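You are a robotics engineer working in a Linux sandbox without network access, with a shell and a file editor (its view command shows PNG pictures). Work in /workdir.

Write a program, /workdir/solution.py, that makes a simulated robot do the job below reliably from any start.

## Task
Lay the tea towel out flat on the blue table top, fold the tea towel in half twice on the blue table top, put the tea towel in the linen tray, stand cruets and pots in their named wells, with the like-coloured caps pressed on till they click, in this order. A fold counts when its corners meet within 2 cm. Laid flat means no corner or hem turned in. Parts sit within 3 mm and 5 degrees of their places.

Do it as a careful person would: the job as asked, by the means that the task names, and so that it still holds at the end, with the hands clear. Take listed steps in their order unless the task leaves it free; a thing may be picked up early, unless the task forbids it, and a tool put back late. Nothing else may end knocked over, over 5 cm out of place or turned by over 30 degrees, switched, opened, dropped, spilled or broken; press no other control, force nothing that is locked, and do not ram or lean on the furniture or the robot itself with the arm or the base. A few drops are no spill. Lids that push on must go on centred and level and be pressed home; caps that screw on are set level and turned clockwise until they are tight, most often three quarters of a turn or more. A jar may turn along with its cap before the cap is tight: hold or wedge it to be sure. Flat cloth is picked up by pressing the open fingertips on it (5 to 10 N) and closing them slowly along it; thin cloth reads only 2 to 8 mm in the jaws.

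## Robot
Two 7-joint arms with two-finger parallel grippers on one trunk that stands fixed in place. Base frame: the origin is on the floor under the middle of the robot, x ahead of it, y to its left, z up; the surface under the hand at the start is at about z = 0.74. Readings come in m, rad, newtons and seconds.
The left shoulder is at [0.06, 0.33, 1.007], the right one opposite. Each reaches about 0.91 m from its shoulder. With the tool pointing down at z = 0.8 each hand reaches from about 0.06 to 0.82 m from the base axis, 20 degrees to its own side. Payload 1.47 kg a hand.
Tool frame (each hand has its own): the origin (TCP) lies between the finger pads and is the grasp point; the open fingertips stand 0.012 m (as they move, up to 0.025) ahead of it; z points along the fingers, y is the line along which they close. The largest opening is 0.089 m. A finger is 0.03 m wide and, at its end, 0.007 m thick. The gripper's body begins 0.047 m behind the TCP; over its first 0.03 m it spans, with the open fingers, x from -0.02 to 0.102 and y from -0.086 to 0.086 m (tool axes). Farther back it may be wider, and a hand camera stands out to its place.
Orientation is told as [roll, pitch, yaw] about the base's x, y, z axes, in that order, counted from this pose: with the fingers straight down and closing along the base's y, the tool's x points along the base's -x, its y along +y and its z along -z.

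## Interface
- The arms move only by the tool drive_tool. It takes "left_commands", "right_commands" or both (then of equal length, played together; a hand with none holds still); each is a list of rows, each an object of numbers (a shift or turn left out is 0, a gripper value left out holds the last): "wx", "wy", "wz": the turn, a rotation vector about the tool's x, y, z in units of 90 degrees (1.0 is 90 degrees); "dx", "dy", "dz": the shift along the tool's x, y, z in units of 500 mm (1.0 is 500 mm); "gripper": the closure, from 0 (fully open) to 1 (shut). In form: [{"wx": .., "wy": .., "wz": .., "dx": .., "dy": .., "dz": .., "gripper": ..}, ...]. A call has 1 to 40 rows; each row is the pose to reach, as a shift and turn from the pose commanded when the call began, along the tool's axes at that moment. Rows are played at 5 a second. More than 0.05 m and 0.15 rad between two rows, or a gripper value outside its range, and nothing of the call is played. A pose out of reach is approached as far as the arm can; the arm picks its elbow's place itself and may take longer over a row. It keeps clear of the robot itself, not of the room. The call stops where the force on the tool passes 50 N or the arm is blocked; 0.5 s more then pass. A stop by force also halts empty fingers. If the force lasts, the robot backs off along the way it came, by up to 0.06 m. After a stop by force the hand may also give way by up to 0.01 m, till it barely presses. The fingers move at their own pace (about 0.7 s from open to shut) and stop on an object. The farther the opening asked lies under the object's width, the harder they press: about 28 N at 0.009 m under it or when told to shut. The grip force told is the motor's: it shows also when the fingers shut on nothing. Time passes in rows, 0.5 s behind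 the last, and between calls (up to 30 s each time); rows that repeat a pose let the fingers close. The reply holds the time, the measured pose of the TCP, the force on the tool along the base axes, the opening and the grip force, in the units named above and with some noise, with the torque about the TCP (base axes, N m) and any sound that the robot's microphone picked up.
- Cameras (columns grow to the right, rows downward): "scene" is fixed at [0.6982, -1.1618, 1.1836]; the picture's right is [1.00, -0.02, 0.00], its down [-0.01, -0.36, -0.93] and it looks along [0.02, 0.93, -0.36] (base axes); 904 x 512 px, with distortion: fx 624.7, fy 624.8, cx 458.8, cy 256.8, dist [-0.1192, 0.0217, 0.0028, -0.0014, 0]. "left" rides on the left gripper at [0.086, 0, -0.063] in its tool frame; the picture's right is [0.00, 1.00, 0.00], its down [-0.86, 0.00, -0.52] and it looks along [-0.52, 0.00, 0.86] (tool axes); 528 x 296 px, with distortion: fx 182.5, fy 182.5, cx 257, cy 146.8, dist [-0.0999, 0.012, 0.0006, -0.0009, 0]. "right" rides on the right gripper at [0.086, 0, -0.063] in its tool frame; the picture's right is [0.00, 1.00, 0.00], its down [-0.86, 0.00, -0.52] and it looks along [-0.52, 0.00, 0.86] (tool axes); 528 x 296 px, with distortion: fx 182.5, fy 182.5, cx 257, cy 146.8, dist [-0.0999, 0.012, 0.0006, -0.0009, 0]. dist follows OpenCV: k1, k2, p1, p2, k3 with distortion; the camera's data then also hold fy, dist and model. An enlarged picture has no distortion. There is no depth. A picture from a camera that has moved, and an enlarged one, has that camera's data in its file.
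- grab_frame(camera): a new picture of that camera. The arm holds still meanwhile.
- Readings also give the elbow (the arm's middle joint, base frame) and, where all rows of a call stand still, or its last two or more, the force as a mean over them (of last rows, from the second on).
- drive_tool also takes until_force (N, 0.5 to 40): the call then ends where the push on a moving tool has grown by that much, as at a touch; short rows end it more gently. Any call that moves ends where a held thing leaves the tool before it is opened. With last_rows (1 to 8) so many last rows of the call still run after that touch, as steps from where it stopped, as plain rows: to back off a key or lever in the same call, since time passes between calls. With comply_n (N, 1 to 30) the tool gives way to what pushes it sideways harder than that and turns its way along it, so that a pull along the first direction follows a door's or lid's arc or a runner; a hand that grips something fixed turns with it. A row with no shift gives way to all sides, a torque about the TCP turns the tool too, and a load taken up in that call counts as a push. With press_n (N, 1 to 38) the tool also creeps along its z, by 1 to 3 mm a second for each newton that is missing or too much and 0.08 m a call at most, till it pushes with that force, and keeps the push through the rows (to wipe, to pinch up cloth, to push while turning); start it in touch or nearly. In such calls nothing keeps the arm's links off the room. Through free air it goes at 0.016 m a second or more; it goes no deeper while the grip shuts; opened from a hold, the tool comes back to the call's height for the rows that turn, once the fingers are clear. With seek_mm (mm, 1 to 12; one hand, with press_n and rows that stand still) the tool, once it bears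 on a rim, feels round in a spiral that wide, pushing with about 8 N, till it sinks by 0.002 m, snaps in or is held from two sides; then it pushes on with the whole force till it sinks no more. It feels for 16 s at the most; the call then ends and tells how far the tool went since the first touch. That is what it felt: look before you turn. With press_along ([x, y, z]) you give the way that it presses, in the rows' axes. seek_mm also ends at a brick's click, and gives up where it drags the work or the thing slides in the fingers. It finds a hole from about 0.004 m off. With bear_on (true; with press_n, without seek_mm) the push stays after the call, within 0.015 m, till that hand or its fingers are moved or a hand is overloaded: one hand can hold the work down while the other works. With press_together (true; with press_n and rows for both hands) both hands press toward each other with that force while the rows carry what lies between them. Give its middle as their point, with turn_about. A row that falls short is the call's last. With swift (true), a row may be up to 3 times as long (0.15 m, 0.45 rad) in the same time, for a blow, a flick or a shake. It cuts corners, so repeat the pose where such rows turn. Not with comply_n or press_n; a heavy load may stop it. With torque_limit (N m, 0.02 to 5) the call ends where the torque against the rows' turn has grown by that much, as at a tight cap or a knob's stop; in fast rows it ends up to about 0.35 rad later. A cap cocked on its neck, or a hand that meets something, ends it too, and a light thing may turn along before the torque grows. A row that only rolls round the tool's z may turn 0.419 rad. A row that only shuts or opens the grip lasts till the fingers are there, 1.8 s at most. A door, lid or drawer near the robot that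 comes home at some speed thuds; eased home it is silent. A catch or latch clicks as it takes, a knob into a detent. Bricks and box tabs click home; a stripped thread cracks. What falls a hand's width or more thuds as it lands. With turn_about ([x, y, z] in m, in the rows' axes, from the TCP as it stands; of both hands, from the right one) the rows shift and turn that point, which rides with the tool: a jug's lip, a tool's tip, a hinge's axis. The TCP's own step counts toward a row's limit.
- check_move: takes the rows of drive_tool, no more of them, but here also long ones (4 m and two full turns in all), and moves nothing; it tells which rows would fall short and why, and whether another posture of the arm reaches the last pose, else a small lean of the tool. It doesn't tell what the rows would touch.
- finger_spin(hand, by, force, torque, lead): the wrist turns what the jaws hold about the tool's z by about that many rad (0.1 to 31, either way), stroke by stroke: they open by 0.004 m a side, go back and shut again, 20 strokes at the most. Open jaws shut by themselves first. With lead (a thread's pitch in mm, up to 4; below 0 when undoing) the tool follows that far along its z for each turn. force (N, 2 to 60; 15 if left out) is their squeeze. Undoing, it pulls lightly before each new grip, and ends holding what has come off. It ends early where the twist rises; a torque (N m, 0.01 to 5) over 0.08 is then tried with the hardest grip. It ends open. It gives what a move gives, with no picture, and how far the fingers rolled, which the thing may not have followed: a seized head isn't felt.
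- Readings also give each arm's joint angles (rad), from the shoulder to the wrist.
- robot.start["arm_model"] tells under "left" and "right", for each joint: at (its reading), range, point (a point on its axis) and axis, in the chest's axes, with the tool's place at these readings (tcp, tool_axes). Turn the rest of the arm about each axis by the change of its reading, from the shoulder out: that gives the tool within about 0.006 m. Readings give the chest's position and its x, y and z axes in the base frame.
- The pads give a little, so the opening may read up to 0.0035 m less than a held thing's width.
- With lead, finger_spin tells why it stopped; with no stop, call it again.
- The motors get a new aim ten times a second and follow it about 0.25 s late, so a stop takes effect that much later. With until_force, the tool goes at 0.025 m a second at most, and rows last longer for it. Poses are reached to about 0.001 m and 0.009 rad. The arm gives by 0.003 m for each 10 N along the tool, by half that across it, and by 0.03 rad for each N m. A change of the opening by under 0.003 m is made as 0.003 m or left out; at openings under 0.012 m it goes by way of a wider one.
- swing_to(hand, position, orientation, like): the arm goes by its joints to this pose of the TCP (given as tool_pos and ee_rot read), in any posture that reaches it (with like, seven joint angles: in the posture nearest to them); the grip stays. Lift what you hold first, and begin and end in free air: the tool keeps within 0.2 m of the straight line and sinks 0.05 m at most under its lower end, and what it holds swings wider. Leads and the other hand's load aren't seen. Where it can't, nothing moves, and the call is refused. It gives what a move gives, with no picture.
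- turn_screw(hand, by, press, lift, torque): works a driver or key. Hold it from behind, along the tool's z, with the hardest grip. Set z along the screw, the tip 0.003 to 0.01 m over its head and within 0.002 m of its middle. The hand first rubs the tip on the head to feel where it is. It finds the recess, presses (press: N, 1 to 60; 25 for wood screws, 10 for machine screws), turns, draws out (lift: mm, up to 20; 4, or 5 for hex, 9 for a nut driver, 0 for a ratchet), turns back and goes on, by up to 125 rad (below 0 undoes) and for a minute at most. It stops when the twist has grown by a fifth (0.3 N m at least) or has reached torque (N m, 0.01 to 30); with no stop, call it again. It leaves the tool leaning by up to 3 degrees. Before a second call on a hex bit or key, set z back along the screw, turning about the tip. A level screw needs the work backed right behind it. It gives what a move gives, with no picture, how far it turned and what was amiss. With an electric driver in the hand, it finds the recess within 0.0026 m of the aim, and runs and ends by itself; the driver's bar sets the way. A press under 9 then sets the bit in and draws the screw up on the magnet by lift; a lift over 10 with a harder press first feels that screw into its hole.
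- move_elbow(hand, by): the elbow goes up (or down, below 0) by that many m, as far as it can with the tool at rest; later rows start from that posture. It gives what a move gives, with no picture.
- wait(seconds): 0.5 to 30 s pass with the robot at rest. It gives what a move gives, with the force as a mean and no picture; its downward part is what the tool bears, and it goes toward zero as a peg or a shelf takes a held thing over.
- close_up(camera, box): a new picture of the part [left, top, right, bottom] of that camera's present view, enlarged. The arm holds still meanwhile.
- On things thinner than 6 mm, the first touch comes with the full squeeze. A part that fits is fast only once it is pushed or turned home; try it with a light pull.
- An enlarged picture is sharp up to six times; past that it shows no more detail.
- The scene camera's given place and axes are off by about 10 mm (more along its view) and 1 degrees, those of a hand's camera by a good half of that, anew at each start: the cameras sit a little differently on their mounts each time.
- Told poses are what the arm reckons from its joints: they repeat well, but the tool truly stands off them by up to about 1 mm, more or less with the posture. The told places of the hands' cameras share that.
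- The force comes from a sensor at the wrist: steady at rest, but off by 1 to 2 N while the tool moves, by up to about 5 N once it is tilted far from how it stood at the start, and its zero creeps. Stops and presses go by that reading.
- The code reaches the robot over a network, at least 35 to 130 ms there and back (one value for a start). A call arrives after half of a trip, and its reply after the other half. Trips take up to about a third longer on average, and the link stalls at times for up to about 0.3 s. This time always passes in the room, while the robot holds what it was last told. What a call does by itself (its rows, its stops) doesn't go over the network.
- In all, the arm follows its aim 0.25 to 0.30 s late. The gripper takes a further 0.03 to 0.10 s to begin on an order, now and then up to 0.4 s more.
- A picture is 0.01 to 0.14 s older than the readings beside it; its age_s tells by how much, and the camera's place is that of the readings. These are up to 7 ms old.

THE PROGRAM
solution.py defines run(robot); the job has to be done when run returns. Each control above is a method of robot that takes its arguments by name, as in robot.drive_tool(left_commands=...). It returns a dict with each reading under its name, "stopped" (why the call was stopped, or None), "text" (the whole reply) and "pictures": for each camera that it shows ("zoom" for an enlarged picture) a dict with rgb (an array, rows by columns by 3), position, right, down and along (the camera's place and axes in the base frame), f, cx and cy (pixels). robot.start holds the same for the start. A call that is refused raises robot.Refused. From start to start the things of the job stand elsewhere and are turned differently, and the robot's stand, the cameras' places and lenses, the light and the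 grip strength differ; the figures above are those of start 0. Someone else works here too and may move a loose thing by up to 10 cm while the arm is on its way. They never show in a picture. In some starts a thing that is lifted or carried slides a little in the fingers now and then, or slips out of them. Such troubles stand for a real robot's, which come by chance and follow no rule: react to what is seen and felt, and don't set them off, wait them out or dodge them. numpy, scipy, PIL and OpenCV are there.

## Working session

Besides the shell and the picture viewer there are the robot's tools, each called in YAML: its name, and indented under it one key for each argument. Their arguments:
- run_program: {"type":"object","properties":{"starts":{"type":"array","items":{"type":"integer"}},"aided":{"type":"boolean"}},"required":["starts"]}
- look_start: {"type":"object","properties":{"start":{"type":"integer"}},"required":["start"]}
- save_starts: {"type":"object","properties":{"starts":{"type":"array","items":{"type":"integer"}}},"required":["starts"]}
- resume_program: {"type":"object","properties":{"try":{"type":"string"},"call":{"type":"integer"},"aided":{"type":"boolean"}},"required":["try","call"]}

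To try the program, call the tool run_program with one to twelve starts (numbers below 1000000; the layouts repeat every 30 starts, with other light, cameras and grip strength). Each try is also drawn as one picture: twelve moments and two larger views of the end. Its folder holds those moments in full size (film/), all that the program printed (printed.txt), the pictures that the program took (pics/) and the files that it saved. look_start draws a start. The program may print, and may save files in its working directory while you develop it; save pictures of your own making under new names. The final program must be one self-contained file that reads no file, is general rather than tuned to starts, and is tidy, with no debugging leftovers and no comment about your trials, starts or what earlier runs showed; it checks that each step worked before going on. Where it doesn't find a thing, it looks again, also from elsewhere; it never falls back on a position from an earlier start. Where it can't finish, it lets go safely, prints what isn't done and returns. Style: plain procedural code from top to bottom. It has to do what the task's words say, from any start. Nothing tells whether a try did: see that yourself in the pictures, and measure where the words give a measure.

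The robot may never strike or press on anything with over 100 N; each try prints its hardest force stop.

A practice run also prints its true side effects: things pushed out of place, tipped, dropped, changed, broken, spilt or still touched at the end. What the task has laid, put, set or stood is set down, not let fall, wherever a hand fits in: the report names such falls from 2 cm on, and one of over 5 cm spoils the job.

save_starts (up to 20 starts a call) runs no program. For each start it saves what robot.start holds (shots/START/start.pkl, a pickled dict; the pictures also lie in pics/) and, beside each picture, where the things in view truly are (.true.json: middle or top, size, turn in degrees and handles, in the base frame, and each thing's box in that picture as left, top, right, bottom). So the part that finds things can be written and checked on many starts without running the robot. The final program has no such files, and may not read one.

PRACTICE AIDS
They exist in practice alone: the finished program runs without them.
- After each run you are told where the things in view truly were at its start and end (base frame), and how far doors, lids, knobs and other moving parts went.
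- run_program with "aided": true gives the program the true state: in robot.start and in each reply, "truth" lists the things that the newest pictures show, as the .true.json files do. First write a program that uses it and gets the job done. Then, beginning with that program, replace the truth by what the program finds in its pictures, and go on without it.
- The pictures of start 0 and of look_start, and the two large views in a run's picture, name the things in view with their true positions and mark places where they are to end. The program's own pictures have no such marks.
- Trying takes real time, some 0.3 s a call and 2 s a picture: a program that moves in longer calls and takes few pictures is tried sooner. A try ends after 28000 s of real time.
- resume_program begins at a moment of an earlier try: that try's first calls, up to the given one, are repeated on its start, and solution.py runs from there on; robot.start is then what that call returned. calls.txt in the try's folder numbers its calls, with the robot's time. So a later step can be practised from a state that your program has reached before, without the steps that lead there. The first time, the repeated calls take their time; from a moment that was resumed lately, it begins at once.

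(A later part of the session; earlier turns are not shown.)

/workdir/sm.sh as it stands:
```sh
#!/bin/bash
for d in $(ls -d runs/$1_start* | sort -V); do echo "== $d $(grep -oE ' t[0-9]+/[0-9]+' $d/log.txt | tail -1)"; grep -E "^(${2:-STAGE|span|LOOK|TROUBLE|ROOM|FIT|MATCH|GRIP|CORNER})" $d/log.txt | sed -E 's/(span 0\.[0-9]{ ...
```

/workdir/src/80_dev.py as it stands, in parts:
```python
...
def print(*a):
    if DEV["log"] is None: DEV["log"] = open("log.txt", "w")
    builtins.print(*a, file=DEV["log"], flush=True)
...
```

View /workdir/v.png

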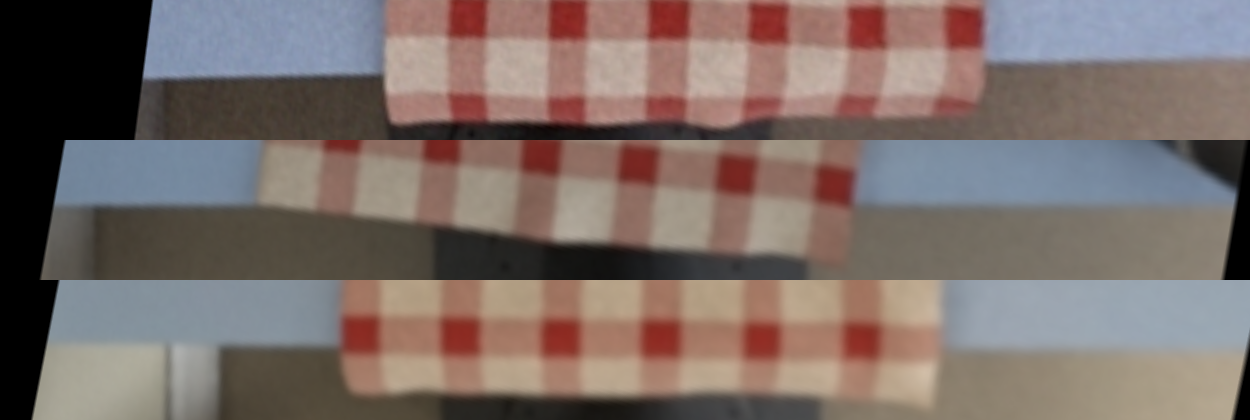

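```bash
cd /workdir && for s in 7 12 13 14 15 16 17 19 20 26 29; do echo -n "$s: "; grep -E '^LOW|set_gap<take_lowest|^span' runs/056_start$s/log.txt | sed -E 's/^LOW \[([^]]*)\] true \[([^]]*)\]/\n(\1|\2)/; s/^[0-9]+ set_gap.* g([0-9.]+)\/.*/g\1/; s/span ([0-9.]{1,5}).*/S\1/' | tr '\n' ' ' | python3 -c "
import sys,re
t=sys.stdin.read()
print(re.sub(r'\(([^|]*)\|([^)]*)\)',lambda m:' |e%s@%s'%([round(float(x)*1000) for x in m.group(1).split()],[round(float(x)*1000) for x in m.group(2).split()][:2]),t).replace(', ',',').replace('  ',' ')[:520])"; done
```

```text
7:  |e[30,18,-19]@[-4,-20] g1.6 S0.457  |e[-16,-7,-13]@[-58,19] g1.6 S0.517  |e[-16,4,9]@[38,62] g2.4 S0.537 S0.227 
12:  |e[10,37,2]@[12,-35] g3.2 S0.447  |e[-38,7,-7]@[-36,-1] g1.6 S0.503  |e[-8,-5,5]@[22,63] g1.9 S0.590 S0.522 S0.226  |e[-2,1,-1]@[24,-19] g2.4 S0.495  |e[-5,14,5]@[27,28] g1.9 S0.588  |e[-14,-1,-13]@[0,43] g0.8 g88.8  |e[-11,-2,-14]@[-7,52] g0.8 g88.8  |e[-12,-2,-14]@[-6,52] g0.8 g88.8  |e[-11,-3,-12]@[-7,53] g0.8 g88.8  |e[-12,-15,-4]@[42,93] g2.9 S0.517  |e[-3,-18,11]@[-63,16] g1.9 S0.543 S0.227 
13:  |e[18,23,1]@[-8,-17] g9.2 S0.416  |e[-14,0,-17]@[-32,-38] g1.2 S0.497  |e[-5,11,5]@[-61,35] g2.0 S0.573 S0.529 S0.225 
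14:  |e[1,-10,5]@[17,20] g1.6 S0.502  |e[-8,9,7]@[6,-67] g2.9 S0.568 S0.522 S0.225 
15:  |e[-6,-1,2]@[40,63] g2.7 S0.491  |e[-3,39,-8]@[-83,-109] g2.4 S0.534 S0.523 S0.226 
16:  |e[15,-9,7]@[47,19] g2.0 S0.528 S0.528 S0.226 
17:  |e[7,2,6]@[43,4] g1.9 S0.509  |e[-22,10,-1]@[64,-24] g1.9 S0.578 S0.527 S0.226  |e[5,6,-13]@[-23,-36] g1.2 S0.313  |e[21,-5,0]@[-23,15] g10.1 S0.435  |e[-6,8,-16]@[24,-82] g3.6 S0.557 S0.529  |e[18,39,17]@[-72,-81] g1.7 S0.523  |e[-10,16,4]@[-24,-90] g1.7 S0.541 
19:  |e[4,11,6]@[50,35] g1.6 S0.507  |e[17,1,1]@[-83,-63] g1.9 S0.568  |e[-16,-1,5]@[22,99] g2.6 S0.540 S0.226  |e[-5,1,-13]@[43,-19] g1.3 S0.471  |e[-14,-5,-12]@[-24,83] g1.9 S0.615 S0.531  |e[-13,-5,3]@[23,11] g9.9 S0.558  |e[-13,2,4]@[23,-24] g3.2 S0.557  |e[7,3,6]@[-33,31] g1.9 S0.514  |e[2,3,-10]@[56,-35] g1.6 S0.528 S0.222 
20:  |e[-10,0,4]@[8,58] g2.1 S0.526  |e[1,4,0]@[9,-90] g1.6 S0.544 S0.227  |e[3,-13,0]@[-37,-5] g1.6 S0.275  |e[-3,-22,26]@[-63,72] g2.1 S0.551 S0.528 S0.226  |e[1,-1,-12]@[33,59] g2.1 S0.502  |e[3,29,25]@[-77,-27] g2.1 S0.565 S0.531  |e[-2,11,-2]@[24,-33] g2.1 S0.559  |e[2,11,2]@[4,-77] g1.6 S0.556 
26:  |e[-4,44,-1]@[34,-32] g2.3 S0.445  |e[-26,-13,-6]@[-16,19] g2.3 S0.537  |e[0,11,-12]@[30,-49] g1.5 S0.511  |e[2,7,2]@[36,59] g1.9 S0.559 S0.525 S0.226  |e[-8,5,5]@[70,-27] g2.3 S0.482  |e[-13,-10,1]@[-25,64] g1.9 S0.569 S0.522 S0.226 
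29:  |e[17,32,0]@[13,-10] g2.4 S0.429  |e[3,-30,4]@[-57,36] g1.5 S0.504  |e[-13,8,3]@[-29,34] g2.1 S0.557  |e[6,-11,8]@[32,-51] g2.1 S0.481  |e[-9,-1,-14]@[3,-17] g1.5 S0.530  |e[-31,-19,-6]@[53,21] g1.5 S0.490  |e[-3,-1,5]@[1,-73] g1.5 S0.575  |e[-1,-1,21]@[-1,3] g2.4 S0.490  |e[3,-4,-4]@[31,-42] g2.1 S0.523  |e[11,-8,-4]@[31,-26] g2.1 S0.535 
```

```bash
cd /workdir && wc -l src/*.py && cat src/10_core.py src/20_see.py
```

```text
   283 src/10_core.py
   103 src/20_see.py
   296 src/30_find.py
   101 src/35_survey.py
   444 src/40_cloth.py
   193 src/45_fold.py
   410 src/50_items.py
    32 src/60_run.py
    68 src/80_dev.py
    55 src/90_exp.py
    20 src/91_res.py
    17 src/93_slip.py
    15 src/94_probe.py
  2037 total
"""Spread, fold and put away the tea towel, then fill the cruet stand and cap the cruets."""
import itertools
import math

import cv2
import numpy as np
from scipy import ndimage
from scipy.optimize import least_squares
from scipy.spatial.transform import Rotation

HANDS = ("left", "right")
SIDE = {"left": 1, "right": -1}
OTHER = {"left": "right", "right": "left"}
SHOULDER = {"left": np.array([0.06, 0.33, 1.007]), "right": np.array([0.06, -0.33, 1.007])}
REST = {"left": [0.42, 0.3, 1.12], "right": [0.37, -0.52, 1.12]}
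UP = np.array([0.0, 0.0, 1.0])
CIRCLE = np.array([(math.cos(angle), math.sin(angle)) for angle in np.radians(np.arange(0, 360, 20))])
TOOL_DOWN = np.diag([-1.0, 1.0, -1.0])
CAMERA_IN_TOOL = np.array([0.086, 0.0, -0.063])
CAMERA_PITCH = 31.1
FINGERTIP = 0.025
FULL_GAP = 0.089
TABLE_Z = 0.74
SAFE_HEIGHT = 0.135

state = {}


class Trouble(Exception):
    """A step did not go as planned."""


class Slipped(Trouble):
    """What a hand held has left it."""


# ---------------------------------------------------------------- geometry

def unit(vector):
    return np.asarray(vector, float) / (np.linalg.norm(vector) + 1e-12)


def heading(degrees):
    return np.array([math.cos(math.radians(degrees)), math.sin(math.radians(degrees))])


def bearing(vector):
    return math.degrees(math.atan2(vector[1], vector[0]))


def wrap(degrees, period=360):
    return (degrees + period / 2) % period - period / 2


def above(point, height):
    """The point at this height over the table top."""
    return np.array([point[0], point[1], TABLE_Z + height])


def distance(a, b):
    return float(np.linalg.norm(np.asarray(a)[:2] - np.asarray(b)[:2]))


def rectangle(centre, size, yaw):
    along, across = heading(yaw) * size[0] / 2, heading(yaw + 90) * size[1] / 2
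    return np.array([centre[:2] + i * along + j * across for i, j in ((-1, 1), (-1, -1), (1, -1), (1, 1))])


def separation(first, second):
    """The gap between two convex outlines; below zero where they overlap."""
    gaps = []
    for one, two in ((first, second), (second, first)):
        for a, b in zip(one, np.roll(one, -1, axis=0)):
            if distance(a, b) > 1e-9:
                normal = unit([b[1] - a[1], a[0] - b[0]])
                normal *= np.sign(normal @ (a - one.mean(axis=0)))
                gaps.append(((two - a) @ normal).min())
    return max(gaps)


def lean(tilt, toward):
    """The turn that swings downward fingers by `tilt` toward an azimuth."""
    return Rotation.from_rotvec(np.append(heading(toward - 90), 0) * math.radians(tilt)).as_matrix()


def about_z(degrees):
    return Rotation.from_euler("z", degrees, degrees=True).as_matrix()


def attitude(azimuth, tilt=0.0):
    """Tool axes with the camera on the side `azimuth` and the fingers leaning that way by `tilt`."""
    return lean(tilt, azimuth) @ about_z(azimuth + 180) @ TOOL_DOWN


def camera_side(axes):
    """The azimuth of the hand's camera once the lean is taken out."""
    return bearing(Rotation.align_vectors([[0, 0, -1.0]], [axes[:, 2]])[0].apply(axes[:, 0]))


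def outward(hand, point):
    return bearing(np.asarray(point)[:2] - SHOULDER[hand][:2])


def wrist_offset(hand, pose):
    """From the shoulder to the wrist, for a pose of the tool."""
    along = pose[1][:, 2]
    offset = pose[0] - 0.247 * along - SHOULDER[hand]
    return offset - 0.076 * unit(offset - along * (offset @ along))


def too_far(hand, pose, limit=0.615):
    return np.linalg.norm(wrist_offset(hand, pose)) > limit


def too_near(hand, pose):
    offset = wrist_offset(hand, pose)
    return offset[:2] @ heading(outward(hand, pose[0])) < 0.19 - max(0.0, offset[2] - 0.15) / 2


def tip_pose(hand, tip, azimuth, tilt=0, level=False):
    """The pose with the shut fingertips at `tip`, leaning outward by `tilt` or as far as the reach asks.

    With `level` both fingertips stay equally high."""
    toward = outward(hand, tip)
    if level:
        toward = azimuth if abs(wrap(azimuth - toward)) <= 90 else azimuth + 180

    def leaning(angle):
        axes = lean(angle, toward) @ attitude(azimuth)
        return np.asarray(tip) - FINGERTIP * axes[:, 2], axes

    def stretch(angle):
        return np.linalg.norm(wrist_offset(hand, leaning(angle)))

    while too_far(hand, leaning(tilt)) and tilt < 85 and stretch(tilt + 1) < stretch(tilt) - 0.0004:
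        tilt += 1
    while too_near(hand, leaning(tilt)) and tilt > -25:
        tilt -= 1
    return leaning(tilt)


def raised(pose, height):
    return pose[0] + [0, 0, height], pose[1]


# ---------------------------------------------------------------- moving

def call(control, **arguments):
    """Use a control that moves or waits, and keep its readings."""
    try:
        state["reading"] = getattr(state["robot"], control)(**arguments)
    except state["robot"].Refused as refusal:
        raise Trouble(f"{control} was refused ({refusal})") from None
    return state["reading"]


def pose_of(hand):
    reading = state["reading"]
    axes = Rotation.from_euler("xyz", reading[hand + "_ee_rot"]).as_matrix() @ TOOL_DOWN
    return np.array(reading[hand + "_tool_pos"], float), axes


def tip_of(hand):
    position, axes = pose_of(hand)
    return position + FINGERTIP * axes[:, 2]


def azimuth_of(hand):
    return camera_side(pose_of(hand)[1])


def gap_of(hand):
    return state["reading"][hand + "_finger_gap"]


def closure(gap):
    return float(np.clip(1 - gap / FULL_GAP, 0, 1))


def row_to(origin, pose, gap=None):
    shift = origin[1].T @ (pose[0] - origin[0]) / 0.5
    turn = Rotation.from_matrix(origin[1].T @ pose[1]).as_rotvec() / (math.pi / 2)
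    row = dict(zip(("dx", "dy", "dz", "wx", "wy", "wz"), map(float, np.append(shift, turn))))
    if gap is not None:
        row["gripper"] = closure(gap)
    return row


def between(a, b, share):
    """A pose on the way from one to another; the camera never swings round past the robot's side."""
    spin = camera_side(b[1]) - camera_side(a[1])
    turn = Rotation.from_matrix((about_z(spin) @ a[1]).T @ b[1]).as_rotvec()
    return a[0] + share * (b[0] - a[0]), about_z(share * spin) @ a[1] @ Rotation.from_rotvec(share * turn).as_matrix()


def rows_needed(a, b, step):
    turns = [between(a, b, share)[1] for share in np.linspace(0, 1, 4)]
    turn = 3 * max(Rotation.from_matrix(one.T @ two).magnitude() for one, two in zip(turns, turns[1:]))
    return max(np.linalg.norm(b[0] - a[0]) / step, turn / 0.135, 1e-6)


def play(rows, **options):
    """Play rows, given for each hand as a list of (pose, gap)."""
    return call("drive_tool", **{hand + "_commands": [row_to(pose_of(hand), *row) for row in hand_rows]
                                 for hand, hand_rows in rows.items()}, **options)


def travel(ways, step=0.045, gap=None, **options):
    """Move smoothly through the poses that `ways` lists for each hand; true where a touch ended the move."""
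    ways = {hand: [pose_of(hand)] + list(way) for hand, way in ways.items()}
    legs = max(len(way) for way in ways.values()) - 1
    ways = {hand: way + [way[-1]] * (legs + 1 - len(way)) for hand, way in ways.items()}
    marks = np.cumsum([0] + [max(rows_needed(way[i], way[i + 1], step) for way in ways.values()) for i in range(legs)])
    pace = np.concatenate([[0.5], np.ones(max(0, math.ceil(marks[-1] - 1.25))), [0.5, 0.25]])
    if marks[-1] < 0.5:
        pace = np.ones(1)
    stations = np.interp(np.cumsum(pace) / pace.sum() * marks[-1], marks, np.arange(legs + 1))
    for first in range(0, len(stations), 40):
        rows = {hand: [] for hand in ways}
        for station in stations[first:first + 40]:
            leg = min(int(station), legs - 1)
            for hand, way in ways.items():
                rows[hand].append((between(way[leg], way[leg + 1], station - leg), gap))
        stopped = play(rows, **options)["stopped"]
        if stopped and "until_force" in options and "as much as was asked" in stopped:
            return True
        if stopped:
            raise (Slipped if "left the tool" in stopped else Trouble)(stopped)
        for hand in ways:
            if np.linalg.norm(pose_of(hand)[0] - rows[hand][-1][0][0]) > 0.015:
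                raise Trouble(f"the {hand} hand did not get where it was sent")
    return False


def carry(routes, **options):
    """Lead the fingertips along straight legs; `routes` lists (tip, azimuth) for each hand."""
    routes = {hand: [(tip_of(hand), azimuth_of(hand))] + list(route) for hand, route in routes.items()}
    ways = {hand: [] for hand in routes}
    for leg in range(max(len(route) for route in routes.values()) - 1):
        ends = {hand: (route[min(leg, len(route) - 1)], route[min(leg + 1, len(route) - 1)])
                for hand, route in routes.items()}
        pieces = 1 + int(max(np.linalg.norm(b[0] - a[0]) / 0.12 + abs(b[1] - a[1]) / 90 for a, b in ends.values()))
        for share in np.arange(1, pieces + 1) / pieces:
            for hand, (a, b) in ends.items():
                ways[hand].append(tip_pose(hand, a[0] + share * (b[0] - a[0]), a[1] + share * (b[1] - a[1])))
    return travel(ways, **options)


def fly(poses, gap=None):
    """Take each hand to its pose, over the top of everything on the table."""
    def high(pose):
        return raised(pose, max(0.0, TABLE_Z + SAFE_HEIGHT - pose[0][2] - FINGERTIP * pose[1][2, 2]))

    rise(poses, SAFE_HEIGHT)
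    travel({hand: [high(pose), pose] for hand, pose in poses.items()}, gap=gap)


def set_gap(hands, gap):
    call("drive_tool", **{hand + "_commands": [{"gripper": closure(gap)}] for hand in hands})


def rise(hands, height):
    """Lift the hands straight up till their fingertips are at least this high."""
    poses = {hand: raised(pose_of(hand), TABLE_Z + height - tip_of(hand)[2])
             for hand in hands if tip_of(hand)[2] < TABLE_Z + height - 0.01}
    if poses:
        travel({hand: [tip_pose(hand, above(tip_of(hand), height), azimuth_of(hand)) if too_far(hand, pose) else pose]
                for hand, pose in poses.items()})


def swing(hand, pose, posture):
    """Go through free air to a pose, with the arm's joints as near these angles as they can be."""
    rise([hand], 0.2)
    call("swing_to", hand=hand, position=list(map(float, pose[0])), like=posture,
         orientation=Rotation.from_matrix(pose[1] @ TOOL_DOWN).as_euler("xyz").tolist())


def rest(hand):
    """Take an empty hand out of the way, with the arm in the posture that reaches all over the table."""
    if np.linalg.norm(pose_of(hand)[0] - REST[hand]) > 0.01:
        swing(hand, (REST[hand], attitude(0, 5)), [0, -0.3, 0, 1.9, 0, 1.3, 0])


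# ---------------------------------------------------------------- seeing

def camera_of(picture, mount=None):
    """The place and axes of a picture's camera, corrected by how it sits on its mount."""
    mount = state["mount"][picture["hand"]] if mount is None else mount
    axes = np.stack([picture["right"], picture["down"], picture["along"]], axis=1)
    return picture["position"] + axes @ mount[:3], axes @ Rotation.from_rotvec(mount[3:]).as_matrix()


def project(picture, points):
    origin, axes = camera_of(picture)
    local = (points - origin) @ axes
    depth = np.maximum(local[..., 2], 1e-3)
    x, y = local[..., 0] / depth, local[..., 1] / depth
    if "dist" in picture:
        k1, k2, p1, p2 = picture["dist"][:4]
        r2 = np.minimum(x * x + y * y, 5.0)
        radial = 1 + k1 * r2 + k2 * r2 * r2
        x, y = (x * radial + 2 * p1 * x * y + p2 * (r2 + 2 * x * x),
                y * radial + p1 * (r2 + 2 * y * y) + 2 * p2 * x * y)
    return np.stack([picture["f"] * x + picture["cx"], picture.get("fy", picture["f"]) * y + picture["cy"]], axis=-1)


def snapshot(hand):
    return dict(state["robot"].grab_frame(camera=hand)["pictures"][hand], hand=hand, gap=gap_of(hand))


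def enlargement(hand, points):
    """A picture of just the part of the hand camera's view that holds these points."""
    position, axes = pose_of(hand)
    pitch = math.radians(CAMERA_PITCH)
    lens = dict(state["lens"][hand], hand=hand, position=position + axes @ CAMERA_IN_TOOL, right=axes[:, 1],
                down=axes @ [-math.cos(pitch), 0, -math.sin(pitch)], along=axes @ [-math.sin(pitch), 0, math.cos(pitch)])
    pixels = project(lens, np.asarray(points))
    size = np.array(lens["rgb"].shape[1::-1])
    low = np.clip(pixels.min(axis=0), 0, size - 40)
    high = np.clip(pixels.max(axis=0), low + 40, size)
    box = [int(value) for value in (*low, *high)]
    return dict(state["robot"].close_up(camera=hand, box=box)["pictures"]["zoom"], hand=hand, gap=gap_of(hand))


def ring(centre, radius, height=0.0):
    return np.array([above(centre[:2] + radius * way, height) for way in CIRCLE])


def view_pose(hand, point, height, azimuth=None):
    """A pose from which the camera sees the point from this height, from as nearly overhead as the arm can."""
    radial = outward(hand, point)
    azimuth = radial if azimuth is None else azimuth
    for back in sorted(np.arange(-0.2, 0.45, 0.01), key=abs):
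        axes = lean(math.degrees(math.atan2(back, height)), radial) @ attitude(azimuth, CAMERA_PITCH - 13)
        pose = (above(np.asarray(point)[:2] - back * heading(radial), height) - axes @ CAMERA_IN_TOOL, axes)
        if not too_far(hand, pose) and not too_near(hand, pose):
            return pose
    raise Trouble("no view of that place is in reach")


def log_colours(rgb):
    """Redness, blueness and lightness, on scales on which the light's colour is a mere offset."""
    logs = np.log(cv2.GaussianBlur(rgb.astype(np.float32), (0, 0), 0.8) + 4)
    return np.stack([logs[..., 0] - logs[..., 1], logs[..., 2] - logs[..., 1], logs.mean(axis=2)], axis=-1)


def table_colour(picture):
    """The colour of the blue top, which is the bluest large thing in a wide view."""
    colours = log_colours(picture["rgb"]).reshape(-1, 3)
    colours = colours[colours[:, 2] > np.median(colours[:, 2]) - 0.3]
    blueness = colours[:, 1] - colours[:, 0]
    return np.median(colours[blueness > np.percentile(blueness, 90) - 0.12], axis=0)


def tints(picture):
    return log_colours(picture["rgb"]) - state["blue"][picture["hand"]]


def sample(picture, image, points):
    """An image's values at points in space, and which of them are in view and not behind the fingers."""
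    pixels = project(picture, points).astype(np.float32)
    seen = np.all((pixels >= 1) & (pixels <= np.array(image.shape[1::-1]) - 2), axis=-1)
    sideways, down = np.moveaxis((pixels - [picture["cx"], picture["cy"]]) / picture["f"], -1, 0)
    seen &= (down < 0.21) | ((down < 0.65) & (np.abs(sideways) < 4 * picture["gap"] - 0.02))
    flat = np.resize(pixels, (pixels[..., 0].size // 1000 + 1, 1000, 2))
    values = cv2.remap(image, flat, None, cv2.INTER_LINEAR).reshape(-1, *image.shape[2:])
    return values[:seen.size].reshape(*seen.shape, *image.shape[2:]), seen


def flatten(picture, image, centre, radius, cell, height=0.0):
    """Resample an image on a level square grid; gives the values, where they are in view, and the grid's points."""
    steps = np.arange(radius, -radius, -cell)
    grid = np.stack(np.meshgrid(centre[0] + steps, centre[1] + steps, [TABLE_Z + height], indexing="ij"), axis=-1)[:, :, 0]
    return (*sample(picture, image, grid), grid[..., :2])


def disc(radius):
    return cv2.getStructuringElement(cv2.MORPH_ELLIPSE, (2 * radius + 1, 2 * radius + 1))


def tidy(mask, radius):
    """The mask without specks, threads and pinholes."""
    mask = cv2.morphologyEx(mask.astype(np.uint8), cv2.MORPH_CLOSE, disc(1))
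    return cv2.morphologyEx(mask, cv2.MORPH_OPEN, disc(radius)) > 0
```

```bash
cd /workdir && cat src/40_cloth.py
```

```text
# ---------------------------------------------------------------- the towel: seeing it

TOWEL_LENGTH, TOWEL_WIDTH = 0.477, 0.317
CLOTH_CELL = 0.0015


def bay(along, across, height=0.0):
    """A point of the place kept for the towel, counted from the middle of its near hem."""
    return spot(state["bay"], along, across, height)


def in_bay(points):
    return local(points, state["bay"])


def towel_outline(picture, centre, radius):
    """The outline of the red and cream cloth on the table, as points in their order round it."""
    colours, seen, grid = flatten(picture, tints(picture), centre, radius, CLOTH_CELL, 0.002)
    red, blue, light = np.moveaxis(colours, -1, 0)
    cloth = seen & (red - blue > 0.25) & (red > 0.1) & (blue < -0.1) & (blue > -0.36 - 0.1 * np.maximum(red - 0.5, 0))
    cloth &= (light > -0.75) | (red > 0.3)
    cloth &= on_table(grid, 0.002)
    checks = cloth & (red > 0.65)
    labels, count = ndimage.label(tidy(cloth, 2))
    shares = ndimage.sum(checks, labels, range(1, count + 1))
    if count == 0 or shares.max() < 100:
        raise Trouble("the towel is not in view")
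    mask = (labels == 1 + np.argmax(shares)).astype(np.uint8)
    contour = max(cv2.findContours(mask, cv2.RETR_EXTERNAL, cv2.CHAIN_APPROX_NONE)[0], key=len)[:, 0]
    show(picture, centre, radius, contour)  #dev
    return grid[contour[:, 1], contour[:, 0]]


def see_towel(hand, centre, radius, height, azimuth=None):
    fly({hand: view_pose(hand, centre, height, azimuth)})
    return towel_outline(enlargement(hand, ring(centre, radius)), centre, radius + 0.1)


def corner_toward(outline, azimuth):
    """The outline's farthest point in a direction, the way it points, and whether it is a clean, square corner."""
    index = int(np.argmax(outline @ heading(azimuth)))
    tip, sides = outline[index], []
    for way in (1, -1):
        walk = np.roll(outline, -index, axis=0)[::way]
        reach = np.linalg.norm(walk - tip, axis=1)
        sides.append(walk[np.argmax(reach > min(0.012, reach.max() / 4)):np.argmax(reach >= min(0.06, reach.max())) + 1])
    ways = np.array([unit(side[-1] - side[0]) for side in sides])
    normals = ways[:, ::-1] * [-1, 1]
    offsets = [side @ normal for side, normal in zip(sides, normals)]
    apex = np.linalg.lstsq(normals, [offset.mean() for offset in offsets], rcond=None)[0]
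    clean = (abs(ways[0] @ ways[1] + 0.02) < 0.13 and max(map(np.ptp, offsets)) < 0.0045
             and np.linalg.norm(outline - apex, axis=1).min() < 0.0065)
    print("CORNER", tip, round(bearing(-ways.sum(axis=0))), round(math.degrees(math.acos(np.clip(ways[0] @ ways[1], -1, 1)))), round(1000 * max(map(np.ptp, offsets)), 1), round(1000 * np.linalg.norm(outline - apex, axis=1).min(), 1), clean)  #dev
    return tip, bearing(-ways.sum(axis=0)), clean


def quad_of(outline):
    """Near left, near right, far right and far left corner of the straight sides that best fit an outline."""
    yaw = state["bay"][1] + wrap(cv2.minAreaRect(outline.astype(np.float32))[2] - state["bay"][1], 90)
    rough = [outline[np.argmax(outline @ heading(yaw + angle))] for angle in (135, -135, -45, 45)]
    lines = []
    for a, b in zip(rough, np.roll(rough, -1, axis=0)):
        along, off = local(outline, (a, bearing(b - a))).T
        side = outline[(np.abs(along / (distance(a, b) + 1e-6) - 0.5) < 0.45) & (np.abs(off) < 0.04)]
        if len(side) < 20:
            raise Trouble("the towel does not lie square")
        lines.append(cv2.fitLine(side.astype(np.float32), cv2.DIST_L1, 0, 1e-4, 1e-3).ravel())
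    return np.array([one[2:] + one[:2] * np.linalg.lstsq(np.stack([one[:2], -two[:2]], axis=1), two[2:] - one[2:], rcond=None)[0][0]
                     for one, two in zip(np.roll(lines, 1, axis=0), lines)])


def place_of(quad):
    """The middle and heading of a quadrilateral, and its size along and across that heading."""
    along, across = quad[2] + quad[3] - quad[0] - quad[1], quad[0] + quad[3] - quad[1] - quad[2]
    return (quad.mean(axis=0), bearing(along + [across[1], -across[0]])), np.linalg.norm([along, across], axis=1) / 2


def confirm(outline, size, excess, slack, failure):
    """Make sure that an outline is no more than `excess` larger than a rectangle of this size, and within `slack` of it all round."""
    place, measured = place_of(quad_of(outline))
    if (measured[0] > measured[1]) != (size[0] > size[1]):
        place, measured = (place[0], place[1] + 90), measured[::-1]
    gaps = np.linalg.norm(outline[:, None] - rectangle(place[0], size, place[1]), axis=-1).min(axis=0)
    print("FIT", np.round(measured * 1000), np.round(gaps * 1000), np.round(np.percentile(clear_of(outline, place, size), [0, 100]) * 1000)); mismatch()  #dev
    if np.any(measured > np.array(size) + excess) or max(*gaps, *np.abs(clear_of(outline, place, size))) > slack:
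        raise Trouble(failure)


def measure_front(picture, aside):
    """Correct the place of the table's front edge by a picture from overhead."""
    front = state["table"][0][0]
    colours, seen, grid = flatten(picture, tints(picture), (front, aside), 0.25, CLOTH_CELL)
    strip = np.abs(grid[:, 0, 0] - front) < 0.025
    top = (seen & (np.abs(colours[..., 1] - colours[..., 0]) < 0.2) & (colours[..., 2] > -0.5))[strip]
    depths = top.sum(axis=0)[top[:5].all(axis=0) & seen[strip].all(axis=0)]
    if len(depths) > 20:
        state["table"][0][0] = grid[strip, 0, 0].max() - (np.median(depths) - 0.5) * CLOTH_CELL
    print("FRONT", len(depths), state["table"][0][0])  #dev


def look_down_on(centre, radius):
    """The towel's outline from overhead, with the right hand out of the picture."""
    for hand in HANDS:
        rest(hand)
    fly({"left": view_pose("left", centre, 1.4 * radius, 80)}, gap=FULL_GAP)
    picture = enlargement("left", ring(centre, radius))
    DEV.setdefault("shots", []).append(dict(picture, truth=DEV["truth"], tag="top", blue=state["blue"], bay=state["bay"], table=state["table"], mount=state["mount"], n=DEV["n"]))  #dev
    print("LOOK", np.round(in_bay(np.array(towel()["own_corners"])) * 1000).astype(int).tolist(), towel()["lies_open"])  #dev
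    measure_front(picture, centre[1])
    return towel_outline(picture, centre, radius + 0.1)


# ---------------------------------------------------------------- the towel: handling it

def holds_cloth(hand):
    return 0.0009 < gap_of(hand) < 0.02


def check_holds(*hands):
    for hand in hands:
        if not holds_cloth(hand):
            raise Trouble(f"the {hand} hand has lost the towel")


def squeeze(hands, gap, lift=0.0):
    """Ask for an opening, in rows that stir the hand a little so that they do not wait for the fingers."""
    play({hand: [(raised(pose_of(hand), lift + 0.0001 * (1 + i % 2)), gap if i or not lift else None) for i in range(4)]
          for hand in hands})


def touch_pose(hand, point, azimuth, height=0.0):
    """The pose with both fingertips equally high over a point of the table or the tray."""
    pose = tip_pose(hand, above(point, floor_at(point) + height), azimuth, level=True)
    return raised(pose, 0.015 * abs(pose[1][2, 0]))


def pinch(grasps, gap, force):
    """Gather the cloth between the fingertips, each hand at its (point, azimuth); gives the hands that missed."""
    if not all(on_table(point, 0.01) for point, _ in grasps.values()):
        raise Trouble("the towel is not on the table")
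    fly({hand: touch_pose(hand, *grasp, 0.05) for hand, grasp in grasps.items()}, gap=gap)
    poses = {hand: touch_pose(hand, *grasp, 0.003) for hand, grasp in grasps.items()}
    travel({hand: [pose] for hand, pose in poses.items()}, step=0.025)
    shares = [0] * 3 + list(np.linspace(0, 1, round(gap / 0.005) + 1)[1:]) + [1] * 2
    for _ in range(3):
        reply = play({hand: [((np.append(position[:2], pose_of(hand)[0][2]) + 0.0001 * (1 + i % 2) * axes[:, 0], axes),
                              gap + share * (0.002 - gap)) for i, share in enumerate(shares)] for hand, (position, axes) in poses.items()},
                     press_n=force, press_along=unit(-sum(axes[2] * [1, 0, 1] for _, axes in poses.values())).tolist())
        if not reply["stopped"]:
            break
        shares = [share for share in shares if share == 1 or gap + share * (0.002 - gap) < min(map(gap_of, grasps))]
    print("TORQUE", [(state["reading"][hand + "_ft_torque"], np.round((pose_of(hand)[0] - poses[hand][0]) * 1000, 1)) for hand in grasps])  #dev
    squeeze(list(grasps), 0.0, 0.003)
    set_gap(list(grasps), 0.0)
    return [hand for hand in grasps if not holds_cloth(hand)]


def let_go(hands, height=SAFE_HEIGHT):
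    set_gap(hands, 0.05)
    rise(hands, height)


def open_ahead(hands, drift, gap):
    """Let go while drifting on, so that the finger on the cloth's side does not push it back."""
    play({hand: [((pose_of(hand)[0] + share * np.append(drift, 0), pose_of(hand)[1]), gap) for share in (0.01, 0.3, 0.6, 0.8, 1)]
          for hand in hands})
    rise(hands, 0.2)


def pinch_corners(corners, gap=0.04):
    """Take hold of corners, with the jaws closing along one of their hems; gives the hands that missed."""
    grasps = {}
    for hand, (tip, way, _) in corners.items():
        azimuth = wrap(way - 45 * SIDE[hand])
        point = tip - 0.018 * heading(azimuth) - (0.005 + gap / 2) * heading(azimuth + 90 * SIDE[hand])
        grasps[hand] = point, azimuth if abs(azimuth) < 140 else wrap(azimuth + 180)
    missed = pinch(grasps, gap, 5)
    if missed:
        let_go(missed)
    return missed


def take_corner(hand, centre, azimuth, clean=False):
    """Find the corner that lies farthest in a direction and take hold of it; false if it is not clean and has to be."""
    for attempt in range(4):
        corner = corner_toward(see_towel(hand, centre, 0.22, 0.34), azimuth)
        if clean and not corner[2]:
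            return False
        if not pinch_corners({hand: corner}, (0.04 if clean else 0.05) + 0.006 * attempt):
            return True
        centre = corner[0]
    raise Trouble("the towel's corner could not be pinched")


def pull_taut(longest):
    """Move the hands apart till the cloth between them pulls; gives its length, or 0 where a hand has lost it."""
    line = tip_of("left") - tip_of("right")
    slack = longest - np.linalg.norm(line)
    if slack > 0:
        travel({hand: [(pose_of(hand)[0] + SIDE[hand] * unit(line) * slack / 2, pose_of(hand)[1])] for hand in HANDS}, until_force=2.0)
    print("span", np.linalg.norm(tip_of("left") - tip_of("right")), [gap_of(hand) for hand in HANDS])  #dev
    return np.linalg.norm(tip_of("left") - tip_of("right")) * all(map(holds_cloth, HANDS))


def trail(span, stations, azimuths=None, place=None, **options):
    """Lead both hands, `span` apart across the bay, through stations (along, height)."""
    carry({hand: [(spot(place or state["bay"], along, SIDE[hand] * span / 2, height), azimuths[hand] if azimuths else azimuth_of(hand))
                  for along, height in stations] for hand in HANDS}, **options)
    check_holds(*HANDS)


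def along_bay(ahead):
    """How far along the bay its middle line is this far ahead of the robot."""
    return (ahead - state["bay"][0][0]) / heading(state["bay"][1])[0]


def hook(hand):
    """Where the hand holds the towel up for the other one."""
    return np.array([0.52, 0.09 * SIDE[hand], 1.52])


def pointing(toward, tilt):
    """Tool axes with the fingers raised toward an azimuth and the camera underneath."""
    return lean(tilt, toward) @ attitude(toward + 180)


def side_view(hand, point, offset):
    """The pose from which the camera looks level at a point, from `offset` degrees off the arm's own direction."""
    toward = -90 * SIDE[hand]
    axes = pointing(toward + offset / 2, 90 - CAMERA_PITCH)
    return point - 0.28 * np.append(heading(toward + offset), 0) - axes @ CAMERA_IN_TOOL, axes


def hanging_cloth(picture):
    """Where a level view shows the towel's stripes against the walls, and where their dark red crossings."""
    colours = log_colours(picture["rgb"])
    colours -= np.median(colours[90:190, 140:380].reshape(-1, 3), axis=0)
    red, blue = colours[..., 0], colours[..., 1]
    reddish = (red > 0.07) & (blue > -0.07 - 0.1 * red) & (blue < 0.2)
    stripes = tidy(reddish & (red + 0.7 * blue > 0.13), 1)
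    labels, count = ndimage.label(cv2.dilate(stripes.astype(np.uint8), disc(5)))
    stripes &= ndimage.maximum(np.indices(labels.shape)[0], labels, range(count + 1))[labels] > 140
    stripes = ndimage.binary_dilation(stripes, iterations=14, mask=reddish & (red + 0.7 * blue > 0.08))
    return cv2.dilate(cv2.morphologyEx(stripes.astype(np.uint8), cv2.MORPH_CLOSE, disc(12)), disc(2)), stripes & (red > 0.55)


def lowest_point(pictures, plumb):
    """The lowest point near a plumb line that is cloth in all the pictures.

    A pale corner hardly shows against the wall, so it is taken to reach a little lower than its stripes."""
    steps = np.arange(-0.15, 0.151, 0.004)
    points = np.stack(np.meshgrid(plumb[0] + steps, plumb[1] + steps, np.arange(0.9, 1.36, 0.004)), axis=-1).reshape(-1, 3)
    masks = [hanging_cloth(picture) for picture in pictures]
    for picture, (cloth, _) in zip(pictures, masks):
        pixels = np.round(project(picture, points)).astype(int)
        seen = np.all((pixels >= 0) & (pixels < cloth.shape[::-1]), axis=1)
        points = points[seen][cloth[pixels[seen, 1], pixels[seen, 0]] > 0]
    if len(points) < 50:
        raise Trouble("the hanging towel is not in view")
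    low = np.sort(points[:, 2])[3]
    tip = np.append(np.median(points[points[:, 2] < low + 0.015, :2], axis=0), low)
    for picture, (_, crossings) in zip(pictures, masks):
        if np.any(np.linalg.norm(np.argwhere(crossings)[:, ::-1] - project(picture, tip), axis=1) < 6):
            return tip
    return tip - [0, 0, 0.016]


def find_lowest_corner(holder):
    """Look at the hanging towel from the side, lower it to a handy height and look again."""
    hand, plumb = OTHER[holder], hook(holder)

    def look(point, offsets):
        pictures = []
        for offset in offsets:
            travel({hand: [side_view(hand, point, offset)]})
            pictures.append(snapshot(hand))
        DEV.setdefault("shots", []).extend(dict(p, truth=DEV["truth"], plumb=plumb) for p in pictures)  #dev
        return lowest_point(pictures, plumb)

    corner = look(np.append(plumb[:2], 1.14), (-25, 25))
    if corner[2] > 1.05:
        carry({holder: [(plumb - [0, 0, corner[2] - 1.02], azimuth_of(holder))]})
    corner = look(np.array([np.clip(corner[0], 0.47, 0.54), np.clip(corner[1], plumb[1] - 0.03, plumb[1] + 0.03), 1.035]), (28, 0, -28))
    true = min(next(t for t in DEV["truth"] if t["name"] == "tea towel")["own_corners"], key=lambda c: c[2])  #dev
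    print("LOW", corner - true, "true", np.array(true) - plumb)  #dev
    return corner


def take_lowest_corner(holder):
    """Hang the towel from one hand and take its lowest corner with the other; gives the length between them, or 0."""
    taker = OTHER[holder]
    spin = {hand: 90 * SIDE[hand] for hand in HANDS}
    carry({holder: [(above(tip_of(holder), max(0.2, tip_of(holder)[2] - TABLE_Z)), azimuth_of(holder)), (hook(holder), spin[holder])],
           taker: [(np.array([0.45, 0.28 * SIDE[taker], 1.15]), spin[taker])]})
    check_holds(holder)
    corner = find_lowest_corner(holder)
    axes = pointing(-spin[taker], 85)
    grasp = corner + [0, 0, 0.016]
    travel({taker: [(grasp - 0.11 * axes[:, 2], axes), (grasp, axes)]}, gap=FULL_GAP)
    squeeze([taker], 0.0042)
    set_gap([taker], 0)
    if not holds_cloth(taker):
        set_gap([taker], FULL_GAP)
        travel({taker: [(grasp - 0.11 * axes[:, 2], axes)]})
        return 0.0
    length = np.linalg.norm(tip_of("left") - tip_of("right"))
    travel({hand: [tip_pose(hand, bay(0.15, SIDE[hand] * (length - 0.01) / 2, 0.45), spin[hand])] for hand in HANDS})
    return pull_taut(0.62)


def hang_from(holder, span):
    """Leave the towel hanging from just one of the hands."""
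    loose = OTHER[holder]
    if span:
        carry({holder: [(hook(holder), 90 * SIDE[holder])],
               loose: [(hook(holder) + [0, 0.45 * span * SIDE[loose], -0.7 * span], 90 * SIDE[loose])]})
    set_gap([loose], FULL_GAP)


def take_opposite_corners(holder, keep=False):
    """Take the lowest corner, and pass the towel on by it unless the holder is to keep it, till a diagonal is held."""
    for _ in range(4):
        span = take_lowest_corner(holder)
        if span > (0.48 if keep else 0.51):
            return span
        if holds_cloth(OTHER[holder]) and not keep:
            holder = OTHER[holder]
        check_holds(holder)
        hang_from(holder, span)
    raise Trouble("the towel's opposite corners were not found")


def take_free_corners(span):
    """Lay the two corners that hang from a held diagonal on the table, and take these in turn; gives the hands that hold."""
    trail(span - 0.025, [(0.0, 0.33), (0.2, 0.17), (0.3, 0.11)], step=0.035)
    trail(0.3, [(0.35, 0.04)])
    let_go(HANDS, 0.2)
    outline = see_towel("right", bay(0.15, 0), 0.26, 0.38, 0)
    corners = {hand: corner_toward(outline, state["bay"][1] + 150 * SIDE[hand]) for hand in HANDS}
    corners = {hand: corner for hand, corner in corners.items() if corner[2] and abs(wrap(corner[1] - 170 * SIDE[hand])) < 45}
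    if len(corners) == 2 and corners["left"][0][1] - corners["right"][0][1] < 0.17:
        del corners["left" if state["bay"][0][1] > 0 else "right"]
    missed = pinch_corners(corners) if corners else []
    return [hand for hand in corners if hand not in missed]


def take_short_side(holders):
    """From a diagonal with a cleanly held end, lay the free corners down and take that end's neighbour with the other hand."""
    yaw = state["bay"][1]
    keeper = max(holders, key=lambda hand: -SIDE[hand] * state["bay"][0][1])
    changer, side = OTHER[keeper], SIDE[keeper]
    for _ in range(3):
        azimuths = {hand: yaw + (45 if hand in holders else 90) * SIDE[hand] for hand in HANDS}
        span = 0.0
        if len(holders) == 2:
            trail(0.44, [(0.15, 0.45)], azimuths)
            span = pull_taut(0.6)
            if span < 0.48:
                hang_from(keeper, span)
        if span < 0.48:
            span = take_opposite_corners(keeper, keep=True)
        trail(span - 0.025, [(0.38, 0.33), (0.18, 0.17), (0.08, 0.11)], azimuths, step=0.035)
        carry({changer: [(bay(0.12, -0.16 * side, 0.04), azimuths[changer])]})
        let_go([changer], 0.2)
        if take_corner(changer, bay(0.24, 0.08 * side), yaw + 30 * side, clean=True):
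            return
        holders = [keeper]
    raise Trouble("the towel's next corner does not lie free")


def lay_out():
    """Hang the towel by its short side before the table and draw it over the edge into the bay."""
    azimuths = {hand: state["bay"][1] for hand in HANDS}
    trail(0.21, [(0.1, 0.52)], azimuths)
    span = pull_taut(0.32) - 0.006
    if not 0.19 < span < 0.29:
        raise Trouble("the hands do not hold a short side of the towel")
    edge = along_bay(state["table"][0][0])
    trail(span, [(edge - 0.06, 0.52), (edge - 0.06, 0.36)], azimuths)
    trail(span, [(0.15, 0.2), (0.37, 0.06), (0.44, 0.018)], azimuths, step=0.03)
    open_ahead(HANDS, 0.025 * heading(state["bay"][1]), 0.05)


def put_down():
    """Lay whatever the hands hold of the towel in the bay, and clear them away."""
    holders = [hand for hand in HANDS if holds_cloth(hand)]
    for hand in HANDS:
        if hand not in holders:
            set_gap([hand], FULL_GAP)
            rest(hand)
    if holders:
        apart = 0.11 * (len(holders) - 1)
        carry({hand: [(above(tip_of(hand), max(0.3, tip_of(hand)[2] - TABLE_Z)), azimuth_of(hand))]
               + [(bay(along, apart * SIDE[hand], height), azimuth_of(hand)) for along, height in ((0.12, 0.56), (0.4, 0.04))]
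               for hand in holders})
        let_go(holders)
    for hand in holders:
        rest(hand)


def find_towel():
    """The towel's outline, wherever on the table or in the tray it lies."""
    for hand, centre in (("right", bay(0.2, 0)), ("left", state["tray"][0] - [0, 0.1]), ("right", bay(0.2, -0.25))):
        rest(OTHER[hand])
        try:
            return see_towel(hand, centre, 0.3, 0.45)
        except Trouble:
            continue
    raise Trouble("the towel is not to be seen")


def draw_into_bay(outline):
    """Pinch the towel well inside its outline and clear of the tray's rim, and lay it in the bay."""
    points = table_points(0.01, 0.03)
    depths = [cv2.pointPolygonTest(outline.astype(np.float32), tuple(point), True) for point in points]
    point = points[np.argmax(np.minimum(depths, np.abs(clear_of(points, state["tray"], TRAY_SIZE)) - 0.04))]
    hand = "left" if point[1] > 0 else "right"
    rest(OTHER[hand])
    pinch({hand: (point, 0)}, 0.05, 8)
    put_down()


def regain_towel():
    """Lay the towel down, and bring it back if it is in the tray or over an edge; gives its outline."""
    put_down()
    for _ in range(4):
        outline = find_towel()
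        if on_table(outline, 0.012).all() and clear_of(outline, state["tray"], TRAY_SIZE).min() > 0:
            break
        draw_into_bay(outline)
    return outline


def spread_towel(hand, outline):
    """Take the towel as it lies and lay it out in the bay."""
    rest(OTHER[hand])
    take_corner(hand, outline.mean(axis=0), 120 * SIDE[hand])
    holders = take_free_corners(take_opposite_corners(hand))
    if not holders:
        raise Trouble("no corner of the towel lies free")
    take_short_side(holders)
    lay_out()
```

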